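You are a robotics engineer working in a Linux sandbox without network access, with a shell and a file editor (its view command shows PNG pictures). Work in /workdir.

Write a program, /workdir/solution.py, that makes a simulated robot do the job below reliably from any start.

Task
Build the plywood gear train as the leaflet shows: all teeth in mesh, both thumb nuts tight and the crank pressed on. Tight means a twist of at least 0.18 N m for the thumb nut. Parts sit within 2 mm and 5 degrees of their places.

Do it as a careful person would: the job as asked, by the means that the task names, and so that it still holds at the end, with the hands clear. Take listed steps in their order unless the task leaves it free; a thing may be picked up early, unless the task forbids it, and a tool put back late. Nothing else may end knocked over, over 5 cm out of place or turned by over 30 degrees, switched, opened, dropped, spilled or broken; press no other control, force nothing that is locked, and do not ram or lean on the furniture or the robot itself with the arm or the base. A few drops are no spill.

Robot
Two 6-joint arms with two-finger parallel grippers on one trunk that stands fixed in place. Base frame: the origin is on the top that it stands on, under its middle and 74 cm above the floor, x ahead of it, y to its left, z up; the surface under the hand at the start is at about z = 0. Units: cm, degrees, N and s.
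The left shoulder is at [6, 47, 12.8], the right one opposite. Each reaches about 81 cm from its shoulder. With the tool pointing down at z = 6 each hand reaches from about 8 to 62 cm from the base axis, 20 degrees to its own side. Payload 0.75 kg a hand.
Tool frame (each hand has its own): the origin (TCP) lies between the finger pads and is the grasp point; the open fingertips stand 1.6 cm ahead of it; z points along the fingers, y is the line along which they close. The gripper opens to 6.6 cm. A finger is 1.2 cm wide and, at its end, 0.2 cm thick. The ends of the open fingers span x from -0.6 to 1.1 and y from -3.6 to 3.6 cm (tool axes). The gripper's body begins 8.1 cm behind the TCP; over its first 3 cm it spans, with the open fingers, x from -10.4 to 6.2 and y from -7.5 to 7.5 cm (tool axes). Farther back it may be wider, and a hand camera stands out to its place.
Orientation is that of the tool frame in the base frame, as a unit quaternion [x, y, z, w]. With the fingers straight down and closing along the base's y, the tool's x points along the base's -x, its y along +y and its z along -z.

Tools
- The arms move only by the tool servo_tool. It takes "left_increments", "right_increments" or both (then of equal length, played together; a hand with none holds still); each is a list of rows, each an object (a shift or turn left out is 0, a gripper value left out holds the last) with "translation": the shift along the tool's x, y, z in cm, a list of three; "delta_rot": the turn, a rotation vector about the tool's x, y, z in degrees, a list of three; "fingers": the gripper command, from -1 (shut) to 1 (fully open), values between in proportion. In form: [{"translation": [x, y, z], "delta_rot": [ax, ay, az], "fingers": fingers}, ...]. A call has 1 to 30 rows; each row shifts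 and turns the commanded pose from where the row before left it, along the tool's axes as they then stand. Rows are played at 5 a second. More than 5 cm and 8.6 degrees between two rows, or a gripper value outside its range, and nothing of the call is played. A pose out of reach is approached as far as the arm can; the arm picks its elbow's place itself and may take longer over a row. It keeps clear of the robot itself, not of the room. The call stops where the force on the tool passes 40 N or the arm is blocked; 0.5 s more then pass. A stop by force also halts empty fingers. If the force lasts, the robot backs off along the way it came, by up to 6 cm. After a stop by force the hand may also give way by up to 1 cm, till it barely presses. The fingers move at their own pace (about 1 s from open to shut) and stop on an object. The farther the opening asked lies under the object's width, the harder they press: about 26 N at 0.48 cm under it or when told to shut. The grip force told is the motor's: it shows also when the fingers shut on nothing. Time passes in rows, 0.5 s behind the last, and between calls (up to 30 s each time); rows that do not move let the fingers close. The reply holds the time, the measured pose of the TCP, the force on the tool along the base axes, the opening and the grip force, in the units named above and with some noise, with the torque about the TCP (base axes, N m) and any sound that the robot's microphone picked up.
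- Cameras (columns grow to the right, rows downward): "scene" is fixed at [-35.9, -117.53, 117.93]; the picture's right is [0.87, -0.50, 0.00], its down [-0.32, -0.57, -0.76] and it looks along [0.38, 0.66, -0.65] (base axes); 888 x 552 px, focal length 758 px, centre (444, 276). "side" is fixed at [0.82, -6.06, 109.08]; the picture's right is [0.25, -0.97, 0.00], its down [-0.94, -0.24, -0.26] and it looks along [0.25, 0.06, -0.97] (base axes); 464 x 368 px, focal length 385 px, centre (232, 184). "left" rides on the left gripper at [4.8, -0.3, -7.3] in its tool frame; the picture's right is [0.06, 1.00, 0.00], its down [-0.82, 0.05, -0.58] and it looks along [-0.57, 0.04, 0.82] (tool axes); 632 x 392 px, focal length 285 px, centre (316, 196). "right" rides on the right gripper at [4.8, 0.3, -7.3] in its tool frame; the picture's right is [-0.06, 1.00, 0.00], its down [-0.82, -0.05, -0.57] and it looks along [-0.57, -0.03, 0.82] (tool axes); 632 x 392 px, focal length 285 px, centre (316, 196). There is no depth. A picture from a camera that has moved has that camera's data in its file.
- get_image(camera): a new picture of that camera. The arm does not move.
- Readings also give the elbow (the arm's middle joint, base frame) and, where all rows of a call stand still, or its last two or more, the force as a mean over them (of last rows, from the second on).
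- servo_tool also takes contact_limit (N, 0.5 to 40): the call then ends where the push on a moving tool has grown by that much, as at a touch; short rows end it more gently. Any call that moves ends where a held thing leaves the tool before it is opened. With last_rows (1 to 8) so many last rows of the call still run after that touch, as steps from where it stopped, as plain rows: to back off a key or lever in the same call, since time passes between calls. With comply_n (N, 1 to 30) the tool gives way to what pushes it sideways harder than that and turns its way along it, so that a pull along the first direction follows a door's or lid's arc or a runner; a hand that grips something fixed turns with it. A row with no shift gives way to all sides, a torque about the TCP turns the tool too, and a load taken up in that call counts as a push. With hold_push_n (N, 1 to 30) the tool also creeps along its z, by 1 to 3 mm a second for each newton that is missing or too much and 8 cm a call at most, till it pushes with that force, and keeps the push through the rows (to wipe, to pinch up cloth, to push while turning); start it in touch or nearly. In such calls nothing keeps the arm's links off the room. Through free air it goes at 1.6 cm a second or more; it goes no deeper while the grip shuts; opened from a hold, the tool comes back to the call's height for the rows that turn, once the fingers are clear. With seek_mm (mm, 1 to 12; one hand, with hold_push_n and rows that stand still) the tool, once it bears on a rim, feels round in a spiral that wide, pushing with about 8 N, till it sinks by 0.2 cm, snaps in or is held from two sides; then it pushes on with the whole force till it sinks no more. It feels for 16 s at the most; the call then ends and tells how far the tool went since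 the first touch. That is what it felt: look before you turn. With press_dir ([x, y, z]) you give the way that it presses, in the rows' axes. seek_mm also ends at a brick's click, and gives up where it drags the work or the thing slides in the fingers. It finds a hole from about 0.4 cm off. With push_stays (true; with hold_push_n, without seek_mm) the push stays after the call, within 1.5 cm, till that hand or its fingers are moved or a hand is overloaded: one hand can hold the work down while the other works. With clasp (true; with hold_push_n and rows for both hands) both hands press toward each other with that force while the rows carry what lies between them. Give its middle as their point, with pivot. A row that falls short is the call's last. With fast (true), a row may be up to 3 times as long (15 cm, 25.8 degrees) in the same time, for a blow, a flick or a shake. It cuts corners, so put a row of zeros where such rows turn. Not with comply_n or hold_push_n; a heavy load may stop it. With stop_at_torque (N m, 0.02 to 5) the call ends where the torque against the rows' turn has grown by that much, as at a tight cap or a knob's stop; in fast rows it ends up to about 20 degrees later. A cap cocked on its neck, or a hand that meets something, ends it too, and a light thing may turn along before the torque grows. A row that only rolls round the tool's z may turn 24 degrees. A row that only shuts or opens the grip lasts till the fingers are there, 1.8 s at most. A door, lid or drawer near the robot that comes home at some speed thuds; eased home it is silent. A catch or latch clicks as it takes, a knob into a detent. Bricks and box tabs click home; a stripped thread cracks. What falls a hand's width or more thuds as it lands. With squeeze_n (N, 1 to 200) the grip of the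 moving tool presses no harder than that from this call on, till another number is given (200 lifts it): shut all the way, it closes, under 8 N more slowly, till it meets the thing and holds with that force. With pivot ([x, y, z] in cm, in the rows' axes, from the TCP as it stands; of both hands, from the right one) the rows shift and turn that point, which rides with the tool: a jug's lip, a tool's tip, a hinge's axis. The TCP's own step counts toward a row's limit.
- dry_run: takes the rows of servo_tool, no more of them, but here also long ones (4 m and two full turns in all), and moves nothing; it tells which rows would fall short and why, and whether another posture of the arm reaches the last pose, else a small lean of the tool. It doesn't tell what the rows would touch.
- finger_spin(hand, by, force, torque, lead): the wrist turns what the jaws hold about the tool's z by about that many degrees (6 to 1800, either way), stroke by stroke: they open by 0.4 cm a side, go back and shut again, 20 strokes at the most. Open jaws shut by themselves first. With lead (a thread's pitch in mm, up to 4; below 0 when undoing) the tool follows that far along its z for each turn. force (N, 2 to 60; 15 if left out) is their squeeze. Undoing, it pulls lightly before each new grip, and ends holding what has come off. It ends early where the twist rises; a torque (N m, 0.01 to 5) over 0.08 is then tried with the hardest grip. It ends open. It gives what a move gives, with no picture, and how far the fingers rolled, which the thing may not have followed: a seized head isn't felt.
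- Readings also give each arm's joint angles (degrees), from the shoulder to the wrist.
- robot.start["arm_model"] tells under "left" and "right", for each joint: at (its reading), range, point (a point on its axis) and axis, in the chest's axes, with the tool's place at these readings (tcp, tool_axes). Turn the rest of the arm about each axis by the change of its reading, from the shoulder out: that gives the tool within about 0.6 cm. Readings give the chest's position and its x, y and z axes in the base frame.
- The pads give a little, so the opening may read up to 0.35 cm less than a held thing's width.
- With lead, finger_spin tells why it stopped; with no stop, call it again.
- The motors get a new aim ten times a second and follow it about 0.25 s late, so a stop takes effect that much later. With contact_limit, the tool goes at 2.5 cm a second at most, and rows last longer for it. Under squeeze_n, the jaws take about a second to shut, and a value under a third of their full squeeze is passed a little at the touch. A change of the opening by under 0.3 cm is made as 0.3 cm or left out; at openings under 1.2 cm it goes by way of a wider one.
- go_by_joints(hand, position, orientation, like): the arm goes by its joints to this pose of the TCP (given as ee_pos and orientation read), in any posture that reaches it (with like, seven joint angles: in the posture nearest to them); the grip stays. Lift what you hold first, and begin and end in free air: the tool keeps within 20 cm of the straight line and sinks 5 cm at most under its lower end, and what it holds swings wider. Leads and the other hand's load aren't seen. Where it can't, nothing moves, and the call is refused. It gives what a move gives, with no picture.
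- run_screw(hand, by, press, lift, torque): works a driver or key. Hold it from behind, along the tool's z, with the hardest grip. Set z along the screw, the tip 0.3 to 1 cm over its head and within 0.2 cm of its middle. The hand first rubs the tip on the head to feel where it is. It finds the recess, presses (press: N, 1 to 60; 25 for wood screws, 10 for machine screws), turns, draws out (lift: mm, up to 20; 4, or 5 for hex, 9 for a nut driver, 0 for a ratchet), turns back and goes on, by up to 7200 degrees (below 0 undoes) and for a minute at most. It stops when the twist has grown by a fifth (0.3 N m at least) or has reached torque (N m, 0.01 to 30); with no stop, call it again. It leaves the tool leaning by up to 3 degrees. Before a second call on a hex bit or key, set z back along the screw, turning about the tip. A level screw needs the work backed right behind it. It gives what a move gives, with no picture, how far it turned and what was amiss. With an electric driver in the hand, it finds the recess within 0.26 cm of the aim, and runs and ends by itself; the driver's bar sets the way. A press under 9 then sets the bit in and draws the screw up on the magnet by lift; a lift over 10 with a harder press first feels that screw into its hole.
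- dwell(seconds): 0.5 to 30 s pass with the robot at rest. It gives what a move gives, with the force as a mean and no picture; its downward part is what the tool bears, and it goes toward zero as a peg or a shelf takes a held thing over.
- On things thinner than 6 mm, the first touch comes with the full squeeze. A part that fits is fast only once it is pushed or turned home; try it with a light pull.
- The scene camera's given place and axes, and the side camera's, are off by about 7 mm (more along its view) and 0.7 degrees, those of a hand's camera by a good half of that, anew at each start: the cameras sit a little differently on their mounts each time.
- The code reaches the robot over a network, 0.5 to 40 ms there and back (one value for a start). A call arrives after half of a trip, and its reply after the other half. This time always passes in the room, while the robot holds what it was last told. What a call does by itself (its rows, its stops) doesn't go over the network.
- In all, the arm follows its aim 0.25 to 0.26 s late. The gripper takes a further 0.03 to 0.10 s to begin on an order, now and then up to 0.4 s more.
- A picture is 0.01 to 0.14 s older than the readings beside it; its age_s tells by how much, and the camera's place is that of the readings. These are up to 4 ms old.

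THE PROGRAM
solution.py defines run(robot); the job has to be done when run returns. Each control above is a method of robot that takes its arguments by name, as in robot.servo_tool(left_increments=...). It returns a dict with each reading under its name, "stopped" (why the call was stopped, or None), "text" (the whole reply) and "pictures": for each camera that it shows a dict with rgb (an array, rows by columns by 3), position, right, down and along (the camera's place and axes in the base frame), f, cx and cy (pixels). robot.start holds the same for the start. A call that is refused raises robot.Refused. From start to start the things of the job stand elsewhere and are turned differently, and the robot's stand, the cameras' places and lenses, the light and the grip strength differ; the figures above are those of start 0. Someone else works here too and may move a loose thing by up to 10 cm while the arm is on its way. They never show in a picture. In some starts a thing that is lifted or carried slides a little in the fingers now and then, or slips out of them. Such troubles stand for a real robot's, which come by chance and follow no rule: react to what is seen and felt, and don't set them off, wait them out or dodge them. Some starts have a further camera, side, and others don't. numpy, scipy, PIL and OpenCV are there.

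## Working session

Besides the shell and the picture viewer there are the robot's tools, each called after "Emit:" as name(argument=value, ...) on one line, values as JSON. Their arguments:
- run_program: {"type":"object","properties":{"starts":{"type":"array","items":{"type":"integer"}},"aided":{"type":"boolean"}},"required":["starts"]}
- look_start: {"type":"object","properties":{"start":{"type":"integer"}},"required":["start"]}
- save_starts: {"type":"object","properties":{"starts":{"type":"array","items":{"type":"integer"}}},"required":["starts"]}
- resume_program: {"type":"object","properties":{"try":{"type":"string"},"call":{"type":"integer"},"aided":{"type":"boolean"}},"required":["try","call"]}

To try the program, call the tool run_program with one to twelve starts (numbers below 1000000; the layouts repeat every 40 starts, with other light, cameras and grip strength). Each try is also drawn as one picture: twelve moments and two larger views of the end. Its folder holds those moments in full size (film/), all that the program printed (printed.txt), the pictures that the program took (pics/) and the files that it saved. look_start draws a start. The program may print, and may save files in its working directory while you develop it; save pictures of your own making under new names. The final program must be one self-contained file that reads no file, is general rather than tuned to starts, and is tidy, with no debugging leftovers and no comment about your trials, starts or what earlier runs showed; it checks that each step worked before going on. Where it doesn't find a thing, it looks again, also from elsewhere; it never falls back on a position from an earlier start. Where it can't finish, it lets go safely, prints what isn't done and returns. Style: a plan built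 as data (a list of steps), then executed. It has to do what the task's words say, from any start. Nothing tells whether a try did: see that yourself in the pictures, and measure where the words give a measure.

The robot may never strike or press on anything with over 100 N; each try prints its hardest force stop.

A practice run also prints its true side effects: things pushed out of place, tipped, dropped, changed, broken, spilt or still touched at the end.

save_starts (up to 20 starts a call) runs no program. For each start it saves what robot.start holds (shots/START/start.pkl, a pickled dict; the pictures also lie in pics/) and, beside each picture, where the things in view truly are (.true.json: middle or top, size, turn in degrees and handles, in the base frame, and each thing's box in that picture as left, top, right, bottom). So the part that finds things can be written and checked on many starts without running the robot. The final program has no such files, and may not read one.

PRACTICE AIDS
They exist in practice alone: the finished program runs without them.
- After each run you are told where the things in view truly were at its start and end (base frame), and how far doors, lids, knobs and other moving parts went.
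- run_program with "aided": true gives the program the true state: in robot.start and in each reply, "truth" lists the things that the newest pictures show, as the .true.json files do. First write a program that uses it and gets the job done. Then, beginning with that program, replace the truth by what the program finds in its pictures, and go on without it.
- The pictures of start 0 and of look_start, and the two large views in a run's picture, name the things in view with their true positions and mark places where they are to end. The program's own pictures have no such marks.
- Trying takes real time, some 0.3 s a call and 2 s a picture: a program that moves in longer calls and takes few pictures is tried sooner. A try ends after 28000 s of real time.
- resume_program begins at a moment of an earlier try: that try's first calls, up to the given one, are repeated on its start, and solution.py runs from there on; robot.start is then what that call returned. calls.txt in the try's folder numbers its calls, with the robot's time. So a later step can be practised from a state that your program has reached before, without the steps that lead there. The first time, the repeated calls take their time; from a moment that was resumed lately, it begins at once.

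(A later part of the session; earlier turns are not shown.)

```bash
cd /workdir; cat src/p2_kit.py src/p3_arm.py
```

```text
from p1_vision import *

# ---------------------------------------------------------------- the kit

# The plate's frame lies on its top at the middle axle, x away from the robot. Pegs are (x, y, height of the tip).
PLATE_TOP = 1.8
AXLES = {"left axle": (0, 6.0, 5.1), "middle axle": (0, 0, 5.1), "right axle": (0, -5.6, 5.1),
         "front axle": (-5.889, 2.6, 2.6)}
STUDS = {"left stud": (0, 11.7, 5.75), "right stud": (0, -10.7, 5.75)}
PEGS = {**AXLES, **STUDS, "shaft": (-5.889, 2.6, 4.3), "studs": (0, 0.5, 5.9)}


def rod(radius, low, high, colour, **more):
    return Lathe([(radius, low), (radius, high)], colour, **more)


def block(x_range, y_range, z_range, colour=None, **more):
    (near, far), (right, left) = x_range, y_range
    return Prism([(near, right), (far, right), (far, left), (near, left)], z_range, colour, None, **more)


def half_round(x, y, radius, facing):
    return list((x, y) + radius * radial(np.radians(facing + np.linspace(-90, 90, 7)))[:, :2])


def wheel(teeth, span, colour, crease, **more):
    flank = [(0.2 * teeth - 0.47, 0.30), (0.2 * teeth, 0.285), (0.2 * teeth + 0.38, 0.10)]
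    tooth = [(radius, -half, 0) for radius, half in flank] + [(radius, half, 0) for radius, half in flank[::-1]]
    outline = [(turn(Z, 360 * k / teeth) @ corner)[:2] for k in range(teeth) for corner in tooth]
    return Prism(outline, span, colour, "burnt", crease=crease, **more)


def double_gear(colour):
    return [wheel(20, (0, 0.6), colour, colour), wheel(10, (0.6, 1.8), BRIGHTER, colour, bores=[(0, 0, 0.415)])]


def bridge_body():
    corners = [(0.3 * x, 11.5 * y) + 0.9 * radial(np.radians(start + np.linspace(0, 90, 5)))[:, :2]
               for x, y, start in ((1, 1, 0), (-1, 1, 90), (-1, -1, 180), (1, -1, 270))]
    rings = {"yellow": 5.5, "green": -0.5, "red": -6.1}
    bores = [(0, 11.2, 0.32), (0, -11.2, 0.32)] + [(0, y, 0.42) for y in rings.values()]
    return [Prism(np.vstack(corners), (0, 0.6), "bridge", "burnt", bores=bores, crease="bridge"),
            *(rod(0.93, 0.6, 0.605, colour, at=(0, y)) for colour, y in rings.items())]


def nut_body():
    corners = 1.4 * radial(np.radians(np.arange(15, 360, 30)))[:, :2]
    return [Prism(corners, (0.4, 1.3), "brass", EITHER, bores=[(0, 0, 0.32)], spacing=0.17, crease=EITHER),
            rod(0.8, 0, 0.4, EITHER, bore=0.32)]


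def crank_body():
    return [rod(1.2, 0, 1.2, "orange", bore=0.61),
            Prism([(0.9, 0.8), (0.9, -0.8), *half_round(2.7, 0, 0.8, 0)], (0, 0.6), EITHER, "burnt", spacing=0.15),
            rod(0.49, 0.6, 1.17, "knob", at=(2.7, 0)),
            Lathe([(0.49, 1.17), (0.8, 1.7), (0.8, 2.77), (0.6, 2.98)], "knob", at=(2.7, 0))]


PLATE = [block((-10.2, 5.19), (-13, 14), (-PLATE_TOP, 0), "plate", rounding=0.2),
         *(Lathe([(0.4, 0), (0.4, tip - 0.32), (0.2, tip)], "wood", at=(x, y)) for x, y, tip in AXLES.values()),
         *(rod(0.29, 0, tip, EITHER, at=(x, y)) for x, y, tip in STUDS.values())]
PLATE_TABS = [block((-4, -1), (-15.8, 16.8), (-PLATE_TOP, -1))]
BRIDGE_REST = [block((-1.5, 1.5), span, (-1.4, top)) for span, top in
               (((-7.5, 7.5), -0.9), ((-7.5, -5.5), 0), ((5.5, 7.5), 0))]
LEAFLET = [block((0.45 * height, 20), (-22, 22), (0, height + 3)) for height in range(0, 27, 3)]
UPRIGHT = np.eye(4)
FULL_OPENING = 6.6


@dataclass
class Pinch:
    """A way to hold a part."""
    width: float          # between the pads
    heights: tuple        # the lowest and the highest at which they hold it, above what it lies on
    yaws: tuple = tuple(range(0, 360, 15))  # ways the hand may face that hold it alike, from its x or its fallen bore
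    at: tuple = (0, 0, 0)                   # the middle of the grip, in the part's frame
    stance: int = 1                         # in which the part is taken so
    across: float = 0.28                    # the middle of the grip along the tool's x
    flips: bool = False                     # whether the part's lower end becomes its top

    @property
    def opening(self):
        """With which the hand comes and goes."""
        return min(self.width + 1.5, FULL_OPENING)


@dataclass(eq=False)
class Kind:
    """A kind of part. Its frame lies on its underside, in its bore."""
    name: str
    body: list
    marks: list                # (colour, point); the first is the middle of the patch by which it is found
    patch: float               # area of that patch, cm2
    pinches: list
    period: float = 0          # turn after which it looks the same; 0 if it is round
    rests: tuple = (UPRIGHT,)  # ways it may lie on a level top
    spills: tuple = ()         # further ways in which it may come to rest after a fall
    reversible: bool = False   # whether its two ends are alike

    @property
    def radius(self):
        return max(solid.radius + length(solid.pose[:2, 3]) for solid in self.body)

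    @property
    def height(self):
        return max(solid.span[1] for solid in self.body)

    @property
    def end_for_end(self):
        return frame(self.height * Z, turn(Y, 180))

    @cached_property
    def points(self):
        return np.vstack([carry(solid.pose, solid.points[::1 + len(solid.points) // 40] + height * Z)
                          for solid in self.body for height in solid.span])


def disc_marks(colour, radius):
    return [(colour, (0, 0, 0.8))] + [(name, distance * out + 0.5 * Z) for out in radial(np.arange(16) * np.pi / 8)
                                      for name, distance in ((colour, radius), ("table", radius + 1.3))]


def on_its_side(radius, roll=0):
    return frame((0, 0, radius), turn(X, 90) @ turn(Z, roll))


def fallen(width, low, yaws, at, flips=False):
    """Pinches for a part that lies on its side."""
    return [Pinch(width, (low, low + 1.8), (yaw,), at, stance=0, flips=flips) for yaw in yaws]


def tube_kind(name, height, bore, colour, patch, lowest):
    middle, end = Z * height / 2, Z * min(0.8, 0.35 * height)
    pinches = [Pinch(2.0, (lowest, height)), *fallen(height, 0.25, (90, 270), middle),
               *fallen(2.0, 0.25, (0, 180), 2 * middle - end), *fallen(2.0, 0.25, (0, 180), end, flips=True)]
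    return Kind(name, [rod(1.0, 0, height, colour, bore=bore, top=BRIGHTER)], [(colour, middle)], patch, pinches,
                spills=(on_its_side(1),), reversible=True)


BY_TEETH, BY_HUB = Pinch(4.55, (0.85, 1.8), tuple(range(0, 360, 36))), Pinch(2.2, (0.85, 1.8))
BY_FLATS = Pinch(2.75, (0.3, 1.3), tuple(range(0, 360, 30)), across=0)  # a nut has to lie on the wrist's axis
KINDS = {kind.name: kind for kind in (
    tube_kind("short spacer", 1.1, 0.416, "brown", 3.2, 0.25),
    tube_kind("tall spacer", 2.2, 0.416, "brown", 4.2, 0.7),
    tube_kind("pillar", 4.1, 0.33, "black", 6.0, 2.95),
    Kind("yellow gear", double_gear("yellow"), disc_marks("yellow", 3.4), 42, [BY_TEETH], 36),
    Kind("green gear", double_gear("green"), disc_marks("green", 3.4), 42, [BY_TEETH], 36),
    Kind("red gear", [wheel(18, (0, 0.6), "red", "red"), rod(1.1, 0.6, 1.8, None, bore=0.415)],
         disc_marks("red", 3.0), 38, [BY_HUB], 20),
    Kind("blue gear", [wheel(14, (0, 0.6), "blue", "blue"), rod(1.1, 0.6, 3.05, None),
                       Lathe([(0.61, 3.05), (0.61, 3.97), (0.43, 4.3)], EITHER)],
         disc_marks("blue", 2.2), 22, [replace(BY_HUB, heights=(1.3, 2.8))], 360 / 14),
    Kind("bridge", bridge_body(), [("green", (0, -0.5, 0.6)), ("yellow", (0.65, 5.5, 0.6)), ("red", (0.65, -6.1, 0.6)),
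                                   ("bridge", (0, 9, 0.6)), ("bridge", (0, -9, 0.6))], 2.0,
         [Pinch(2.4, (-0.35, 0.6), (yaw,), (0, y, 0)) for yaw in (90, 270) for y in (0, -2.8, 2.8, -9.3, 9.3)],
         360, (frame((0, 0, 1.4)),), (frame((0, 0, 0.7)), UPRIGHT)),
    Kind("thumb nut", nut_body(), [("brass", (0, 0, 0.9))], 6.0,
         [BY_FLATS, replace(BY_FLATS, heights=(0.12, 0.9), stance=-1, across=0.28),
          *fallen(2.75, 0.55, (0, 180), (0, 0, 0.9))],
         30, spills=(on_its_side(1.35), frame((0, 0, 1.3), turn(X, 180)))),
    Kind("crank", crank_body(), [("orange", (0, 0, 0.6)), ("orange", (-0.8, 0, 0.6)), ("burnt", (1.9, 0, 0.2)),
                                 ("burnt", (3.1, 0, 0.2)), ("knob", (2.7, 0, 2.7)), ("knob", (2.7, 0, 1.9))], 3.5,
         [*(Pinch(2.4, (0.2, 1.2), (yaw,)) for yaw in (0, 180)), *fallen(4.7, 0.2, (0, 180), (1.15, 0, 1.05)),
          *fallen(1.2, 0.2, (90, 270), (0, 0, 0.6)),
          *(Pinch(4.7, (2.25, 3), (yaw,), (1.15, 0, 0), stance=-1) for yaw in (90, 270))],
         360, (on_its_side(1.2, -8), on_its_side(1.2, 188), UPRIGHT), (frame((0, 0, 1.62), turn(Y, 208)),)),
)}


@dataclass(eq=False)
class Part:
    kind: Kind
    pose: np.ndarray
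    trust: float = 0.0

    @property
    def solids(self):
        return placed(self.kind.body, self.pose)

    @property
    def upright(self):
        return stance(self.pose) == 1

    @property
    def lean(self):
        """The motion that has tipped it out of its level pose, if it is clearly propped up."""
        level = levelled(self.pose)
        return self.pose @ inv(level) if apart(self.pose, level)[1] > 6 else np.eye(4)

    @property
    def floor(self):
        """The height of what it lies on."""
        return carry(self.lean @ levelled(self.pose), self.kind.points)[:, 2].min()

    @property
    def pinches(self):
        return [pinch for pinch in self.kind.pinches if pinch.stance == stance(self.pose)]

    def lies_like(self, other):
        return apart(self.pose, other.pose)[0] < 2 and angle_between(self.pose[:3, 2], other.pose[:3, 2]) < 30

    def hold_in(self, tool, pinch):
        """Its pose in a hand that takes it. Upside down, it counts as having its x along the fingers' closing line."""
        hold = inv(tool) @ self.lean @ levelled(self.pose)
        hold = shifted(hold, -Y * carry(hold, pinch.at)[1]) @ (self.kind.end_for_end if pinch.flips else UPRIGHT)
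        spins = np.arange(0, 180, self.kind.period) if pinch.stance < 0 else (0,)
        return max((spun(hold, spin) for spin in spins), key=lambda other: abs(other[1, 0]))
from p2_kit import *

# ---------------------------------------------------------------- the arms

UPPER_ARM, FOREARM, HAND = 30.59, 30.0, 20.0
WORTH_REVERSING = np.radians([0.2, 0.2, 0.25, 0, 0, 0.2])  # least motion for which a joint is turned back
FINGERTIP = np.array([0.28, 0, 1.62])
FINGER_EDGES = (((0.77, 0.22, 1.62), (1.35, 1.39, -1.2), (1, 1, 1), 12),
                ((-0.2, -0.01, 1.62), (-1.75, 0.42, -2.7), (0, -1, 0), 16),
                ((0.77, 0, 1.62), (-0.2, -0.01, 1.62), (0, -1, 0), 6))
FINGER_HULLS = ([(0.77, 0, 1.62), (0.77, 0.22, 1.62), (-0.2, 0, 1.62), (2.0, 2.7, -4.3), (-2.6, 0.65, -5),
                 (-2, 6, -4.3), (2.0, 0.5, -4.3)],
                [(2.9, 0.5, -4.6), (2.9, 3.2, -4.6), (-2.6, 0.65, -5), (-2, 9, -5)])
# The robot's trunk and shoulders, and the room round them that the arms keep clear of by themselves.
FIXTURES, BODY_ROOM = ([(rod(*size, None), frame((x, y, 0))) for x, y, *size in posts] for posts in (
    [(0, 0, 4.6, 0, 8), (0, 0, 3, 0, 90), (6, 47, 10, 0, 2), (6, -47, 10, 0, 2), (6, 47, 6, 0, 14), (6, -47, 6, 0, 14)],
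    [(0, 0, 5.9, 0, 7), (0, 0, 4.6, 12, 18), (6, 47, 9.6, 3, 12), (6, -47, 9.6, 3, 12)]))


def on_fingers(points, opening):
    """Points given from one pad's plane, for each of the two fingers."""
    return [(np.array(points, float) + (0, opening / 2, 0)) * (1, side, 1) for side in (1, -1)]


def hand_points(opening):
    """Points on the outside of the hand, with room to spare round its body."""
    finger = [(0.28 + x * (0.5 + 0.33 * back), y * (0.25 + 0.45 * back), 1.62 - back)
              for back in (0, 0.8, 1.7, 2.7, 3.8, 5, 6.3) for x in (-1, 0, 1) for y in (0, 1)]
    rail = [(x, y, -7.2) for x in (-3.5, 0, 3.5) for y in np.linspace(-8, 8, 9)]
    housings = [(x, y, z) for x in (-11, -8.5, -6, 5, 6.8) for y in (-3.5, -1.2, 1.2, 3.5) for z in (-7.4, -11.5)]
    wrist = [(x, y, z) for x in (-4, 4) for y in (-4, 4) for z in (-16, -21)]
    return np.vstack([*on_fingers(finger, opening), rail, housings, wrist])


def camera_pose(picture):
    axes = np.array([picture["right"], picture["down"], picture["along"]]).T
    return frame(picture["position"], Rotation.from_matrix(axes).as_matrix())


class Posture:
    """How an arm stands, elbow up, to hold its tool at a pose."""

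    def __init__(self, shoulder, pose):
        tip, pointing = pose[:3, 3], pose[:3, 2]
        wrist = tip - HAND * pointing
        line = wrist - shoulder
        self.span, self.radius, self.bearing = length(line), length(line[:2]), heading(line)
        side = unit(cross(Z, line))
        cosine = (UPPER_ARM ** 2 + self.span ** 2 - FOREARM ** 2) / (2 * UPPER_ARM * self.span)
        elbow = shoulder + UPPER_ARM * rot(-side * np.arccos(min(cosine, 0.999))) @ unit(line)
        forearm = unit(wrist - elbow)
        hinge = unit(cross(forearm, pointing))
        axes = np.array([Z, side, side, forearm, hinge, pointing])
        pivots = np.array([shoulder, shoulder, elbow, wrist, wrist, wrist])
        self.jacobian = np.vstack([cross(axes, tip - pivots).T, axes.T])
        self.wrist_axes = np.array([cross(hinge, pointing), hinge, pointing]).T
        self.bend, self.twist = angle_between(forearm, pointing), angle_between(hinge, side)
        self.roll = heading(self.wrist_axes.T @ pose[:3, 0])
        # By so much friction holds each joint behind its aim; at the shoulder it grows with the load.
        self.play = np.radians([0.26, 0.14 + 0.012 * self.radius, 0.42, 0.08, 0.08, 0.22])

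    def joint_motion(self, pose, start):
        return np.linalg.solve(self.jacobian, difference(pose, start))

    def possible(self, margin=1.0):
        """Whether the arm can stand so. A plan keeps a margin that is not needed when it is carried out."""
        lengths = self.span - 16, 59.2 - self.span, self.radius - 9
        angles = self.bend - 18, 124 - self.bend, 76 - self.twist, 162 - abs(self.roll), 155 - abs(self.bearing)
        return min(lengths) > 0.8 * margin and min(angles) > 5 * margin


class Misreading:
    """Learns how far a hand truly lies from its reading: a Gaussian process over what its camera has told."""

    FIXED = np.r_[[0.4] * 3, np.radians([3] * 3), [0.4] * 3, np.radians(1)]
    LOCAL = np.r_[[0.2] * 3, np.radians([0.6] * 3)]
    NOISE = np.r_[[0.02] * 3, np.radians([0.08, 0.08, 0.3])]

    def __init__(self, shoulder):
        self.shoulder, self.samples = shoulder, []

    def describe(self, pose):
        """What errors fixed in the wrist and in the room do at a pose, and where the pose lies among others."""
        posture, basis = Posture(self.shoulder, pose), np.zeros((6, 10))
        basis[:3, :3] = basis[3:, 3:6] = posture.wrist_axes
        basis[:3, 6:9], basis[:, 9] = np.eye(3), np.r_[cross(Z, pose[:3, 3] - 30 * X), Z]
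        return basis * self.FIXED, np.r_[pose[:3, 3] / 25, pose[:3, 2] / 0.6, posture.roll / 200]

    def kernel(self, some, others):
        (bases, spots), (other_bases, other_spots) = (map(np.array, zip(*items)) for items in (some, others))
        near = np.exp(-0.5 * np.sum((spots[:, None] - other_spots) ** 2, 2))
        return np.vstack(bases) @ np.vstack(other_bases).T + np.kron(near, np.diag(self.LOCAL ** 2))

    def learn(self, reading, true, covariance):
        noise = 2 * covariance + np.diag(self.NOISE ** 2)
        self.samples = self.samples[-60:] + [(self.describe(reading), difference(true, reading), noise)]
        self.known, errors, noises = zip(*self.samples)
        spread = self.kernel(self.known, self.known) + block_diag(*noises)
        self.weights = np.linalg.solve(spread, np.concatenate(errors))

    def at(self, pose):
        return self.kernel([self.describe(pose)], self.known) @ self.weights if self.samples else np.zeros(6)


class Arm:
    """One arm with its hand and camera. Poses are true ones unless they are called readings."""

    def __init__(self, robot, side):
        self.robot, self.side, self.sign = robot, side, 1 if side == "left" else -1
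        self.shoulder = np.array([6, 47 * self.sign, 12.8])
        self.misreading = Misreading(self.shoulder)
        self.heard = ""
        self.note(robot.start)
        self.aim, self.aim_known = self.reading, False  # what the motors were last told
        self.mount = inv(self.reading) @ camera_pose(robot.start["pictures"][side])
        self.white = np.ones(3)
        self.held, self.hold = None, None  # the part in the hand, and its pose in the tool's frame
        self.shunned = []                  # grips that have failed

    def note(self, reply):
        side = self.side
        self.reading = frame(reply[side + "_ee_pos"], Rotation.from_quat(reply[side + "_orientation"]).as_matrix())
        self.opening, self.force = reply[side + "_width"], np.array(reply[side + "_contact_force"])
        self.torque = -np.dot(reply[side + "_moment"], self.reading[:3, 2])
        self.heard += reply.get("heard", "")
        self.fell_short = "out of reach" in reply["text"]
        return reply

    @property
    def pose(self):
        return self.true_pose(self.reading)

    @property
    def posture(self):
        return Posture(self.shoulder, self.reading)

    def true_pose(self, reading):
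        return nudged(reading, self.misreading.at(reading))

    def reading_for(self, pose):
        return nudged(pose, -self.misreading.at(nudged(pose, -self.misreading.at(pose))))

    def polar(self, pose):
        """A pose as bearing and distance from the shoulder, height, lean and roll."""
        offset = pose[:3, 3] - self.shoulder
        axes = turn(Z, -heading(offset)) @ pose[:3, :3] @ DOWN
        lean = unit(cross(Z, axes[:, 2])) * np.radians(angle_between(Z, axes[:, 2]))
        return np.r_[heading(offset), length(offset[:2]), offset[2], lean[:2], heading(rot(-lean) @ axes[:, 0])]

    def from_polar(self, values):
        bearing, distance, height, lean_x, lean_y, roll = values
        facing = turn(Z, bearing)
        axes = facing @ rot((lean_x, lean_y, 0)) @ turn(Z, roll) @ DOWN
        return frame(self.shoulder + facing @ (distance, 0, height), axes)

    def route(self, start, goal, step=3.6):
        """The poses on the way from start to goal, swinging about the shoulder, a row apart."""
        a, b = self.polar(start), self.polar(goal)
        change = np.abs(b - a)
        way = length([np.radians(change[0]) * max(a[1], b[1]), change[1], change[2]])
        turning = length([abs(b[0] + b[5] - a[0] - a[5]), np.degrees(length(change[3:5]))])
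        count = int(max(way / step, turning / 6.6, change[0] / 6.6)) + 1
        return [self.from_polar(values) for values in np.linspace(a, b, count + 1)[1:]]

    def play(self, rows, **options):
        """Plays rows. Returns why they were stopped, or None."""
        reply = self.note(self.robot.servo_tool(**{self.side + "_increments": rows}, **options))
        if reply["stopped"] or "hold_push_n" in options or self.fell_short:
            self.aim, self.aim_known = self.reading, False
        return reply["stopped"]

    def lead(self, aims, step, opening=None):
        """Takes the motors' aim through poses, in rows of at most so many cm."""
        rows = []
        for aim in aims:
            change = difference(aim, self.aim)
            count = int(max(length(change[:3]) / step, np.degrees(length(change[3:])) / min(2.5 * step, 8))) + 1
            for _ in range(count):
                before, self.aim = self.aim, nudged(self.aim, change / count)
                row = inv(before) @ self.aim
                rows.append({"translation": row[:3, 3].tolist(), "delta_rot": np.degrees(rotvec(row[:3, :3])).tolist()})
        if opening is not None:
            rows[0].update(finger_row(opening))
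        for first in range(0, len(rows), 30):
            stopped = self.play(rows[first:first + 30])
            if stopped:
                raise Trouble(f"the {self.side} arm was stopped: {stopped}")
            if self.fell_short and max(np.divide(apart(self.reading, aims[-1]), (2, 8))) > 1:
                raise Trouble(f"the {self.side} arm cannot get where it is to go")

    def move(self, *poses, step=3.6, opening=None):
        """Goes through poses and comes to rest at the last, aiming ahead by what friction holds the joints back."""
        readings, aims = [self.reading], []
        for pose in poses:
            readings += self.route(readings[-1], self.reading_for(pose), step)
        lag = self.posture.joint_motion(self.aim, self.reading)
        for last, reading in zip(readings, readings[1:]):
            posture = Posture(self.shoulder, reading)
            motion = posture.joint_motion(reading, last)
            lag = np.clip(np.where(np.abs(motion) > 0.001, np.sign(motion), lag), -posture.play, posture.play)
            aims.append(nudged(reading, posture.jacobian @ lag))
        self.lead(aims + aims[-1:] * int(step > 1.2), 4.8, opening)
        if apart(readings[0], readings[-1])[0] > (8 if self.aim_known else 1.8):
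            self.aim, self.aim_known = nudged(self.reading, posture.jacobian @ (0.8 * lag)), True

    def shift(self, vector, step=1.0):
        self.move(shifted(self.pose, vector), step=step)

    def roll(self, degrees, per_row=23.0, **options):
        """Turns the last joint alone. Returns why it was stopped, or None."""
        count, self.aim = int(abs(degrees) / per_row) + 1, spun(self.aim, degrees)
        return self.play([{"delta_rot": [0, 0, degrees / count]}] * count, **options)

    def push(self, newtons, rocking=0, **options):
        """Presses straight down, rocking about the vertical by so many degrees a row."""
        down = -self.pose[2, :3]
        rows = [{"delta_rot": (rocking * way * down).tolist()} for way in (0, 1, 1, -1, -1, -1, -1, 1, 1, 0)]
        self.play(rows, hold_push_n=newtons, press_dir=down.tolist(), **options)

    def inch(self, pose, point):
        """A small step that brings a point of the tool to where a pose would put it.

        The big joints have much play. Where one would have to turn back by little, the wrist does its part."""
        posture, goal = self.posture, self.reading_for(pose)
        motion, lag = (posture.joint_motion(other, self.reading) for other in (goal, self.aim))
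        used = (motion * lag > 0.4 * np.abs(motion) * posture.play) | (np.abs(motion) >= WORTH_REVERSING)
        effect = posture.jacobian.copy()
        effect[:3] += cross(effect[3:].T, self.reading[:3, :3] @ point).T
        effect *= np.array([[30], [30], [6], [90], [90], [150]])
        motion, wanted = np.zeros(6), effect @ motion
        motion[used] = 0.9 * np.linalg.lstsq(effect[:, used], wanted, rcond=None)[0]
        way, most = np.sign(motion) * (np.abs(motion) > 0.0005), posture.play + np.radians(0.5)
        lag = np.clip(np.where(way, way * np.maximum(way * lag, posture.play), lag), -most, most)
        self.lead([nudged(self.reading, posture.jacobian @ joints) for joints in (lag, lag + motion)], 1.5)

    def error(self, pose, points, upward):
        """How far points that ride with the tool lie from where a pose would put them, with a weight for height."""
        return np.linalg.norm((carry(pose, points) - carry(self.pose, points)) * (1, 1, upward), axis=1).max()

    def settle(self, pose, points, near, upward=0.3):
        """Corrects the free hand's pose till the points lie near their places, asking less with each try.

        Returns how far off they stay."""
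        if max(np.divide(apart(pose, self.pose), (1.2, 5))) > 1:
            self.move(pose, step=0.6)
        for allowed in near * np.linspace(1, 2.5, 7):
            LOG('  settle', round(self.error(pose, points, upward), 3), difference(self.pose, pose) * [1, 1, 1, 57, 57, 57])  # DEV
            if self.error(pose, points, upward) < allowed:
                break
            before, posture = self.reading, self.posture
            self.inch(pose, np.mean(points, axis=0))
            # A joint that has just moved trails its aim by its play.
            motion, lag = posture.joint_motion(self.reading, before), posture.joint_motion(self.aim, self.reading)
            lag = np.where(np.abs(motion) > 0.0015, np.sign(motion) * posture.play, lag)
            self.aim = nudged(self.reading, posture.jacobian @ lag)
        return self.error(pose, points, upward)

    def relax(self):
        """Takes the motors' aim to where the hand is, so that it neither presses nor creeps."""
        self.lead([self.reading], 0.5)

    def set_fingers(self, opening):
        self.play([finger_row(opening)])

    def photograph(self):
        picture = self.robot.get_image(camera=self.side)["pictures"][self.side]
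        return Shot(picture, self.reading, self.opening)

    def view_of(self, shot):
        tool = self.true_pose(shot.reading)
        view = View(shot.picture, self.white, tool @ self.mount)
        for hull in FINGER_HULLS:
            for points in on_fingers(hull, shot.opening):
                view.cover(carry(tool, points))
        return view

    def refit_hold(self, shot):
        """Sees how the part lies in the hand, also after it has slid. Returns whether it is there."""
        view, body = self.view_of(shot).seen_from(self.mount), self.held.kind.body
        fit = fit_body(view, body, self.hold, [0.3, 0.08, 0.25, 1, 3, 3], (16, 8, 4, 3))
        if fit.support < 0.7:
            slides = [frame(FINGERTIP + (x, 0, z), turn(Y, tilt)) @ frame(-FINGERTIP)
                      for x, z, tilt in product((-0.4, 0, 0.4), (0, 0.5), (-12, 0, 12))]
            fits = [fit_body(view, body, slide @ self.hold, [0.3, 0.08, 0.3, 1, 6, 4], (12, 6, 3)) for slide in slides]
            fit = max(fit, *fits, key=lambda other: other.support + 0.08 * (other is fit))
        DEBUG("hold", view, fit, None)  # DEV
        LOG('  hold', fit.count, round(fit.support, 2), difference(fit.pose, self.hold) * [1, 1, 1, 57, 57, 57])  # DEV
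        if fit.support > 0.5:
            self.hold = fit.pose
        return fit.support > 0.5

    def calibrate(self, shots):
        """Takes the camera's white from the table top, and its place on the hand from the fingers' edges."""
        table = np.array([[(x, y, 0) for x in range(8, 50)] for y in range(-40, 40)], float)
        greys = []
        for view in map(self.view_of, shots):
            pixels = view.pixels(table)
            greys.append(view.colours(pixels)[view.shows(pixels)])
        self.white = self.white * np.median(np.vstack(greys), axis=0)
        at_camera, fits = frame(self.mount[:3, 3]), []
        for shot in shots:
            lines = [(start, end, np.multiply(out, (1, side, 1)), count) for *ends, out, count in FINGER_EDGES
                     for (start, end), side in zip(on_fingers(ends, shot.opening), (1, -1))]
            fits.append(Fit(View(shot.picture, self.white, self.mount), [([Lines(lines, "black")], inv(at_camera), False)],
                            at_camera, [0.5, 0.5, 0.5, 0.25, 0.25, 0.25], (40, 22, 10, 4, 3)))
        best = max(fit.support for fit in fits)
        if best < 0.6:
            raise Trouble(f"the {self.side} camera does not show its fingers")
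        step = np.median([difference(fit.pose, at_camera) for fit in fits if fit.support > best - 0.1], axis=0)
        self.mount = at_camera @ inv(nudged(at_camera, step)) @ self.mount


@dataclass
class Shot:
    picture: dict
    reading: np.ndarray
    opening: float


def finger_row(opening):
    return {"fingers": float(np.clip(2 * opening / FULL_OPENING - 1, -1, 1))}
```

```bash
cd /workdir; cat src/p4_bench.py src/p5_ways.py
```

```text
from p3_arm import *

# ---------------------------------------------------------------- what lies where

NEEDED = {"pillar": 2, "thumb nut": 2}


class Bench:
    """What the cameras have shown of the plate, the leaflet and the parts."""

    def __init__(self):
        self.plate = self.leaflet = self.rest = None
        self.noted, self.loose, self.mounted = [], [], []
        self.stirred = set()  # kinds of which a loose part has been moved, and so may have fallen

    def obstacles(self, but=None):
        solids = FIXTURES + [item for part in self.loose + self.mounted if part is not but for item in part.solids]
        for body, pose in ((PLATE + PLATE_TABS, self.plate), (LEAFLET, self.leaflet), (BRIDGE_REST, self.rest)):
            solids += placed(body, pose) if pose is not None else []
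        return solids

    def find_plate(self, shots):
        """Finds the plate from each arm's shots, and with it how each hand is misread."""
        sights = []
        patches = [find_patch(list(map(arm.view_of, shots[arm])), "plate", PLATE_TOP, 15.4, 27) for arm in shots]
        for arm, tried in zip(shots, (patches, patches[::-1])):
            for shot, patch in product(shots[arm], tried):
                if patch is None or sights and sights[-1][1] is shot.reading:
                    continue
                tip = frame(shot.reading[:3, 3])
                model = inv(tip) @ patch @ frame((2.5, -0.5, 0))
                fit = Fit(arm.view_of(shot), [(PLATE, model, False)], tip, [2, 2, 0.7, 4, 4, 4], (40, 24, 12, 6, 3))
                DEBUG("plate0", fit.view, fit, None)  # DEV
                if fit.support > 0.7 and fit.count > 380:
                    sights.append((arm, shot.reading, fit.pose @ model, fit.covariance))
        if {sight[0] for sight in sights} != set(shots):
            return
        first = sights[0][2]
        plate = frame((*first[:2, 3], PLATE_TOP), turn(Z, heading(first[:3, 0])))
        # What the turned wrists do not explain is an error in the plate's place.
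        rows, errors, weights = [np.diag([0.15] * 3 + [20] * 6)], [np.zeros(9)], np.r_[[3] * 3, [120] * 3]
        for arm, reading, seen, _ in sights:
            row = np.zeros((6, 9))
            row[:2, :2], row[:, 2] = np.eye(2), np.r_[cross(Z, reading[:3, 3] - plate[:3, 3]), Z]
            column = 3 + 3 * list(shots).index(arm)
            row[3:, column:column + 3] = Posture(arm.shoulder, reading).wrist_axes
            rows.append(row * weights[:, None])
            errors.append(difference(plate @ inv(seen) @ reading, reading) * weights)
        x, y, yaw = np.linalg.lstsq(np.vstack(rows), np.concatenate(errors), rcond=None)[0][:3]
        self.plate = nudged(plate, np.array([-x, -y, 0, 0, 0, -yaw]))
        for arm, reading, seen, covariance in sights:
            arm.misreading.learn(reading, self.plate @ inv(seen) @ reading, covariance)

    def find_leaflet(self, views):
        patch = find_patch(views, "paper", 0, 3, 42)
        if patch is not None:
            self.leaflet = patch @ frame((-1.5, 0, 0))

    def locate(self, arm, shot):
        """The view of a shot, set right by the plate and what is mounted on it if enough of them shows."""
        view, tool = arm.view_of(shot), arm.true_pose(shot.reading)
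        tip, held = frame(tool[:3, 3]), placed(arm.held.kind.body, tool @ arm.hold) if arm.held else []
        model = [(PLATE, inv(tip) @ self.plate, False)]
        model += [(part.kind.body, inv(tip) @ part.pose, 0 < part.kind.period < 360) for part in self.mounted]
        fit = Fit(view, model, tip, [0.4, 0.4, 0.4, 1, 1, 1], (14, 7, 3), held)
        DEBUG("locate", view, fit, None)  # DEV
        if fit.support < 0.5 or fit.count < 50:
            return view
        LOG('  locate', fit.count, round(fit.support, 2), difference(tip, fit.pose) * [1, 1, 1, 57, 57, 57], np.degrees(fit.spins[abs(fit.spins) > 0.002]))  # DEV
        for part, spin in zip(self.mounted, fit.spins[1:]):
            if length(part.pose[:3, 3] - view.eye) < 24:
                part.pose = spun(part.pose, np.degrees(spin))
        correction = tip @ inv(fit.pose)
        arm.misreading.learn(shot.reading, correction @ tool, fit.covariance)
        return view.seen_from(correction @ view.pose)

    def ground(self, view, pixel, height):
        """Where a mark so high above the plate or the table lies."""
        point = view.on_level(pixel, PLATE_TOP + height)
        if PLATE[0].room(carry(inv(self.plate), [point]) * (1, 1, 0) - Z * 0.5)[0] < 0:
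            return point
        return view.on_level(pixel, height)

    def guesses(self, view, kind, pixel, area):
        """The poses worth trying for a part whose first mark is a patch in the picture."""
        colours, marks = zip(*kind.marks)
        steps = np.arange(-7, 8) * 0.08 * np.sqrt(kind.patch) / 2
        shifts = np.array([(x, y, 0) for x in steps for y in steps])
        for rest in kind.rests + kind.spills * (kind in self.stirred):
            point = self.ground(view, pixel, carry(rest, marks[0])[2])
            local = carry(inv(view.pose), point)
            size = area * local[2] ** 3 / length(local) / view.f ** 2 / kind.patch
            if not (0.3 < size < 2.0 and -4 < point[0] < 68 and abs(point[1]) < 64 and length(local) < 60):
                continue
            if hidden(point[None], view.eye, self.backdrop(), 0.1).any():
                continue
            spins = np.arange(0, (kind.period or 1) if stance(rest) else 360, 4.5 if stance(rest) or marks[1:] else 20)
            poses = [frame(axes=turn(Z, spin)) @ rest for spin in spins]
            poses = [shifted(pose, point - carry(pose, marks[0])) for pose in poses]
            points = np.array([carry(pose, marks) for pose in poses])[:, None] + shifts[:, None]
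            scores = np.mean([view.vote(points[:, :, k], colour) for k, colour in enumerate(colours)], axis=0)
            scores -= 0.05 * np.linalg.norm(shifts, axis=1)
            best = scores.max(1)
            for k in np.argsort(-best) if len(spins) < 20 else np.argsort(-best)[:9:3]:
                if best[k] > 0.12:
                    yield shifted(poses[k], shifts[scores[k].argmax()])

    def backdrop(self):
        """Solids whose colours could be taken for a loose part's."""
        solids = FIXTURES + placed(PLATE[1:], self.plate) + [item for part in self.mounted for item in part.solids]
        return solids + (placed(LEAFLET, shifted(self.leaflet, X)) if self.leaflet is not None else [])

    def propped(self, kind, fits, best):
        """The best of some fits, or a clearly better one in which a part that may have fallen lies askew."""
        if kind not in self.stirred or best.support > 0.8:
            return best
        starts = [fit.pose for fit in sorted(fits, key=lambda fit: -fit.merit)[:4]]
        tips = [np.zeros(6), *(np.r_[0.6 * Z, 0.2 * axis] for axis in (X, Y, -X, -Y))]
        fits = [fit_body(best.view, kind.body, nudged(pose, tip), [1, 1, 1, 10, 10, 8], (12, 8, 5, 3), best.blockers)
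                for pose, tip in product(starts, tips)]
        return max(best, *fits, key=lambda fit: fit.merit * (1.3 if fit is best else 1))

    def sightings(self, view, kinds):
        """What looks like loose parts of these kinds in a view. Where two kinds suit, both are trusted less."""
        found, blockers = [], placed(PLATE, self.plate) + [item for part in self.mounted for item in part.solids]
        for kind in kinds:
            for pixel, area in view.blobs(kind.marks[0][0]):
                fits = []
                for guess in self.guesses(view, kind, pixel, area):
                    reach = int(np.clip(0.9 * view.f / length(guess[:3, 3] - view.eye), 5, 16))
                    fits.append(fit_body(view, kind.body, guess, [0.8, 0.8, 0.25, 1, 1, 8], (reach, 4), blockers))
                if fits:
                    best = self.propped(kind, fits, max(fits, key=lambda fit: fit.merit))
                    fit = fit_body(view, kind.body, best.pose, [0.5, 0.5, 0.15, 0.7, 0.7, 5], (4, 3), blockers)
                    DEBUG('sight', view, fit, kind)  # DEV
                    if convincing(fit):
                        found.append(Part(kind, fit.pose, fit.support - length(fit.pose[:3, 3] - view.eye) / 100))
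        rivals = [max((other.trust for other in found if other.kind is not part.kind and overlap(part, other)),
                      default=-1) for part in found]
        return [replace(part, trust=part.trust - 1.5 * max(0, rival + 0.2 - part.trust))
                for part, rival in zip(found, rivals)]

    def tumbles(self, part):
        """The other ways in which a part might lie at its place."""
        mark = part.kind.marks[0][1]
        middle = carry(part.pose, mark) * (1, 1, 0) + Z * PLATE_TOP * (part.floor > 1.5)
        for rest, spin in product(part.kind.rests + part.kind.spills, range(0, 360, 24)):
            pose = frame(axes=turn(Z, spin)) @ rest
            yield shifted(pose, middle - carry(pose, mark) * (1, 1, 0))

    def refit(self, view, part):
        """Looks for a loose part close to where it is thought to lie. Returns whether it is there."""
        kind, blockers = part.kind, self.obstacles(but=part)[len(FIXTURES):]
        blockers = [(solid, pose) for solid, pose in blockers if length(pose[:3, 3] - part.pose[:3, 3]) < 15]
        poses = [spun(part.pose, spin) for spin in wrap(np.arange(0, kind.period % 360 or 1, 6), kind.period or 360)]
        fits = [fit_body(view, kind.body, pose, [0.8, 0.8, 0.3, 1, 1, 5], (20, 10, 4), blockers) for pose in poses]
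        best = max(fits, key=lambda fit: fit.merit)
        if kind in self.stirred and kind.spills:
            fits += [fit_body(view, kind.body, pose, [0.8, 0.8, 0.3, 2, 2, 10], (20, 10, 4), blockers)
                     for pose in self.tumbles(part)]
        best = self.propped(kind, fits, max(fits, key=lambda fit: fit.merit * (1.15 if fit is best else 1)))
        fit = fit_body(view, kind.body, best.pose, [0.4, 0.4, 0.3, 1, 1, 4], (5, 3), blockers)
        DEBUG("refit", view, fit, kind)  # DEV
        LOG('  refit', stance(fit.pose), fit.count, round(fit.support, 2), difference(fit.pose, part.pose) * [1, 1, 1, 57, 57, 57], fit.pose[:3, 3])  # DEV
        if not convincing(fit) or abs(Part(kind, fit.pose).floor - part.floor) > 0.8:
            return False
        swapped = kind.reversible and fit.pose[:3, 2] @ part.pose[:3, 2] < -0.5
        part.pose = fit.pose @ kind.end_for_end if swapped else fit.pose
        return True

    def inspect(self, view, kind, seat):
        """The pose of a part that sits at or above its seat, or None if the view does not show it there."""
        others = [part for part in self.mounted if part.kind is not kind or apart(part.pose, seat)[0] > 3]
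        blockers = placed(PLATE, self.plate) + [item for part in others for item in part.solids]
        spins = wrap(np.arange(0, kind.period % 360 or 1, 9), kind.period or 360)
        fits = [fit_body(view, kind.body, shifted(spun(seat, spin), rise * Z), [0.08, 0.08, 0.4, 1, 1, 6], (10, 5, 3),
                         blockers) for rise in (0, 0.6, 1.2) for spin in spins]
        fit = max(fits, key=lambda fit: fit.support)
        DEBUG("inspect", view, fit, kind)  # DEV
        LOG('  inspect', fit.count, round(fit.support, 2), difference(fit.pose, seat) * [1, 1, 1, 57, 57, 57])  # DEV
        return fit.pose if fit.support > 0.55 and fit.count > 25 else None

    def wanted(self):
        """How many parts of each kind are yet to be mounted."""
        counts = {kind: NEEDED.get(name, 1) - sum(part.kind is kind for part in self.mounted)
                  for name, kind in KINDS.items()}
        return {kind: count for kind, count in counts.items() if count > 0}

    def missing(self):
        """The kinds of which fewer parts have been seen well than are wanted."""
        seen = [part.kind for part in self.loose if part.trust > 0.2]
        return [kind for kind, count in self.wanted().items() if seen.count(kind) < count]

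    def register(self, view):
        """Takes note of the loose parts in a view."""
        self.noted += self.sightings(view, self.wanted())
        self.sort_out()

    def sort_out(self):
        """Takes the best seen of all that was noted to be the loose parts, as far as they have room."""
        wanted, self.loose = self.wanted(), []
        for part in sorted(self.noted, key=lambda part: -part.trust - 0.04 * part.kind.radius):
            if wanted.get(part.kind) and not any(overlap(part, other) for other in self.loose):
                wanted[part.kind] -= 1
                self.loose.append(part)
                if part.kind.name == "bridge" and (self.rest is None or abs(part.floor - 1.4) < 0.3):
                    self.rest = part.pose

    def lay(self, part):
        """Takes note of a part that a hand has let go."""
        self.noted.append(replace(part, trust=1.0))
        self.sort_out()

    def forget(self, part):
        """Strikes out all sightings of a part at its place."""
        self.stirred.add(part.kind)
        self.noted = [other for other in self.noted if not (other.kind is part.kind and overlap(part, other))]
        self.loose = [other for other in self.loose if other in self.noted]


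def convincing(fit):
    return fit.count > 22 and fit.support > (0.6 if fit.count < 100 else 0.5)


def overlap(part, other):
    """Whether two parts would lie in each other."""
    for a, b in ((part, other), (other, part)):
        middle = carry(b.pose, [b.kind.marks[0][1]])
        for solid, pose in a.solids:
            level = middle * (1, 1, 0) + Z * carry(pose, Z * np.mean(solid.span))[2]
            if solid.room(carry(inv(pose), level))[0] < 0.7:
                return True
    return False
from p4_bench import *

# ---------------------------------------------------------------- choosing grips and ways

TRAVEL = 9.3       # height that the hand and its load keep on their way
BACK_OFF = 6.0     # from so far behind its grip the hand looks at a part
TABLE = [block((-100, 200), (-200, 200), (-50, -0.1))]
TILTS = (0, 10, 20, 30, 40, 47, -12, -22, -30)
LEANS = {1: 0, 0: 19, -1: 100}  # by a part's stance: how far from upright it may be let go to come down better


def clearance(poses, points, obstacles):
    """For each pose of the tool, the least room between points that ride with it and the obstacles, up to 9 cm."""
    cloud = np.vstack([carry(pose, points) for pose in poses])
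    low, high, room = cloud.min(0), cloud.max(0), np.full(len(cloud), 9.0)
    for solid, pose in obstacles:
        if np.maximum(low - pose[:3, 3], pose[:3, 3] - high)[:2].max() < solid.radius + 9:
            room = np.minimum(room, solid.room(carry(inv(pose), cloud)))
    return room.reshape(len(poses), -1).min(1)


def raised(tool, points):
    """The tool's pose at the height for travelling."""
    return shifted(tool, Z * max(0.0, TRAVEL - carry(tool, points)[:, 2].min()))


def backed(tool, distance):
    return tool @ frame((0, 0, -distance))


def grips(part, pinch, tilt):
    """Poses of the tool that hold a part as it lies."""
    level = replace(part, pose=inv(part.lean) @ part.pose)
    place, (low, high) = carry(level.pose, pinch.at), pinch.heights
    base = part.lean @ frame((*place[:2], level.floor), turn(Z, heading(level.pose[:3, 0 if pinch.stance else 2])))
    low = low if part.floor > 0.85 else max(low, 0.12)
    depth, (cosine, sine, _) = min(0.65, (high - low) / 2), np.abs(radial(np.radians(tilt)))
    pad = np.array([pinch.across, 0, FINGERTIP[2] - depth])
    point = Z * (low + depth * cosine + 0.49 * sine)
    return [base @ frame(point - attitude(yaw, tilt) @ pad, attitude(yaw, tilt)) for yaw in pinch.yaws]


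def cheapest(arm, tools, opening, obstacles, load=(), approach=(0,), margin=1.0, floor=0.0):
    """The cost of the easiest of some poses of the tool, and its number; the cost is infinite if none will do."""
    hand, costs = hand_points(opening), np.full(len(tools), np.inf)
    points = np.vstack([hand, *load])
    for k, tool in enumerate(tools):
        posture = Posture(arm.shoulder, tool)
        if posture.possible(margin) and all(Posture(arm.shoulder, raised(backed(tool, back), points)).possible(margin)
                                            for back in {0, approach[-1]}):
            costs[k] = ((posture.roll / 110) ** 2 + (posture.twist / 50) ** 2 + angle_between(tool[:3, 2], -Z) / 20
                        + max(0, posture.span - 52) / 5 + apart(tool, arm.reading)[1] / 150
                        + sum(3 * np.exp(-length(np.divide(apart(tool, other), (3, 40))) ** 2) for other in arm.shunned))
    chosen = np.flatnonzero(np.isfinite(costs))
    if len(chosen):
        poses = [backed(tools[k], back) for k in chosen for back in approach]
        room = clearance(poses, hand, obstacles + placed(TABLE, frame(floor * Z)) + BODY_ROOM)
        room = room.reshape(len(chosen), -1).min(1)
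        costs[chosen] += np.where(room < 0.6 * margin - 0.3, np.inf, 6 * np.maximum(0, 1.2 - room))
    return costs.min(), int(costs.argmin())


@dataclass
class Transfer:
    """How one arm brings a part to one of some goals."""
    arm: Arm
    part: Part
    pinch: Pinch
    tilt: float = 0.0
    cost: float = 0.0
    hold: np.ndarray = None
    goals: list = None
    goal: np.ndarray = None  # the easiest of them

    def grip(self, obstacles, margin=0.0):
        """The cost of the best grip on the part where it now lies, and that grip."""
        tools, floor = grips(self.part, self.pinch, self.tilt), min(self.part.floor, 0)
        cost, k = cheapest(self.arm, tools, self.pinch.opening, obstacles, (), (0, 3, BACK_OFF), margin, floor)
        return cost + abs(self.pinch.at[1]) / 3, tools[k]


def transfers(arms, part, obstacles, tilts, margin=1.0):
    """The ways to take a part, the easiest first."""
    options = []
    for arm, pinch, tilt in product(arms, part.pinches, tilts):
        cost, tool = Transfer(arm, part, pinch, tilt).grip(obstacles, margin)
        if np.isfinite(cost):
            options.append(Transfer(arm, part, pinch, tilt, cost, part.hold_in(tool, pinch)))
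    return sorted(options, key=lambda option: option.cost)


def best_transfer(options, goals, obstacles):
    """The easiest of the ways to take a part that also gets it to a goal, or None."""
    best = None
    for option in options:
        if best and option.cost > best.cost:
            break
        tools, load = [goal @ inv(option.hold) for goal in goals], carry(option.hold, option.part.kind.points)
        cost, k = cheapest(option.arm, tools, option.pinch.opening, obstacles, [load])
        if option.cost + cost < (best.cost if best else np.inf):
            best = replace(option, cost=option.cost + cost, goals=goals, goal=goals[k])
    return best


def steep(options):
    """Of the ways to take a part, those from which the hand can turn it as far as it is to be righted."""
    return [option for option in options if angle_between(option.hold[:3, 2], -Z) < LEANS[option.pinch.stance] + 51]


def poses_at(spot, kind, attitudes, step):
    """Poses in which a part touches the table at a spot, facing this way or that."""
    return [frame(spot - Z * (kind.points @ axes[2]).min(), turn(Z, spin) @ axes)
            for spin in range(0, 360, step) for axes in attitudes]


def righted_poses(part, spot):
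    """Poses in which a part may be let go at a spot to stand, or, if it is upside down, to stay on its side."""
    lean = LEANS[stance(part.pose)]
    return poses_at(spot, part.kind, [turn(X, angle) for angle in {-lean, lean}], 15)


def lying_poses(part, spot):
    """Poses in which a part lies at a spot as it lies now."""
    return poses_at(spot, part.kind, [levelled(part.pose)[:3, :3]], 30)


def free_spots(part, goal, arms, obstacles):
    """Free places on the table, those first that suit the arm nearest to the part and the one nearest to its goal."""
    spots = np.array([(x, y, 0) for x in range(8, 58, 3) for y in range(-42, 43, 3)], float)
    room = clearance(list(map(frame, spots)), [0.1 * Z], obstacles) - part.kind.radius
    users = [min(arms, key=lambda arm: length(arm.shoulder - pose[:3, 3])) for pose in (part.pose, goal)]
    costs = np.linalg.norm(spots - goal[:3, 3], axis=1) / 8 - (0 if part.upright else room / 2)
    for arm in users:
        costs += np.maximum(0, np.abs(np.linalg.norm(spots - arm.shoulder, axis=1) - 40) - 8) ** 2 / 8
    return [spots[k] for k in np.argsort(costs) if room[k] > 2.5]


def plan_transfer(arms, part, goals, tilts, obstacles):
    """The next transfer of a part: to a goal, or to a free spot from which it gets there more easily. Or None."""
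    def onward(pose, allowed):
        moved = Part(part.kind, levelled(pose))
        return transfers(arms, replace(moved, pose=shifted(moved.pose, -Z * moved.floor)), obstacles, allowed)

    options = transfers(arms, part, obstacles, TILTS) or transfers(arms, part, obstacles, TILTS, 0.2)
    direct = best_transfer([option for option in options if part.upright and option.tilt in tilts], goals, obstacles)
    if direct and (direct.cost < 5 or part.kind.name == "bridge"):
        return direct
    spots = free_spots(part, goals[0], arms, obstacles)
    plans = [(direct.cost - 4, direct)] if direct else []
    for spot in spots[:60] if part.upright else spots[:160:2]:
        first = best_transfer(steep(options), righted_poses(part, spot), obstacles)
        second = first and best_transfer(onward(first.goal, tilts), goals, obstacles)
        if second or first and not part.upright:
            if part.kind.period == 360:
                first.goals = [goal for goal in first.goals if apart(goal, first.goal)[1] < 20]
            plans.append((first.cost + (second.cost if second else 10), first))
        if len(plans) > 3:
            break
    # Where a fallen part cannot be righted as it lies, it is first laid somewhere else.
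    for spot in spots[:120:3] if not plans and not part.upright else ():
        for pose in lying_poses(part, spot):
            first = best_transfer(options, [pose], obstacles)
            second = first and steep(onward(pose, (40, -30)))
            if second:
                plans.append((first.cost + 2 * second[0].cost, first))
        if len(plans) > 12:
            break
    return min(plans, key=lambda plan: plan[0])[1] if plans else None


def way_to(arm, goal, obstacles):
    """Poses that lead a hand and its load to a goal: up, across, and down."""
    points = np.vstack([hand_points(FULL_OPENING)] + ([carry(arm.hold, arm.held.kind.points)] if arm.held else []))
    tall = [(solid, pose) for solid, pose in obstacles + BODY_ROOM if solid.span[1] > 8]
    ends = [raised(pose, points) for pose in (arm.pose, goal)]
    enough, ways = min(2.5, clearance(ends, points, tall).min() - 0.2), []
    for pull, lift in ((0, 0), (0, 4), (6, 0), (6, 5), (12, 5), (-6, 5), (12, 12), (18, 8)):
        vias = [arm.from_polar(arm.polar(end) + (0, -pull, lift, 0, 0, 0)) for end in ends] if pull or lift else []
        way = [ends[0], *vias, ends[1]]
        poses = [pose for start, end in zip(way, way[1:]) for pose in arm.route(start, end)]
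        room = min(clearance(poses, points, tall).min(), enough)
        room -= 3 * (not all(Posture(arm.shoulder, pose).possible(0.3) for pose in poses[2:-2]))
        room -= max(0, TRAVEL - 0.8 - min(carry(pose, points)[:, 2].min() for pose in poses))
        ways.append((room, way))
        if room >= enough:
            break
    way = [arm.pose] + max(ways, key=lambda item: item[0])[1] + [goal]
    return [pose for before, pose in zip(way, way[1:-1]) if max(apart(before, pose)) > 0.3] + [goal]
```

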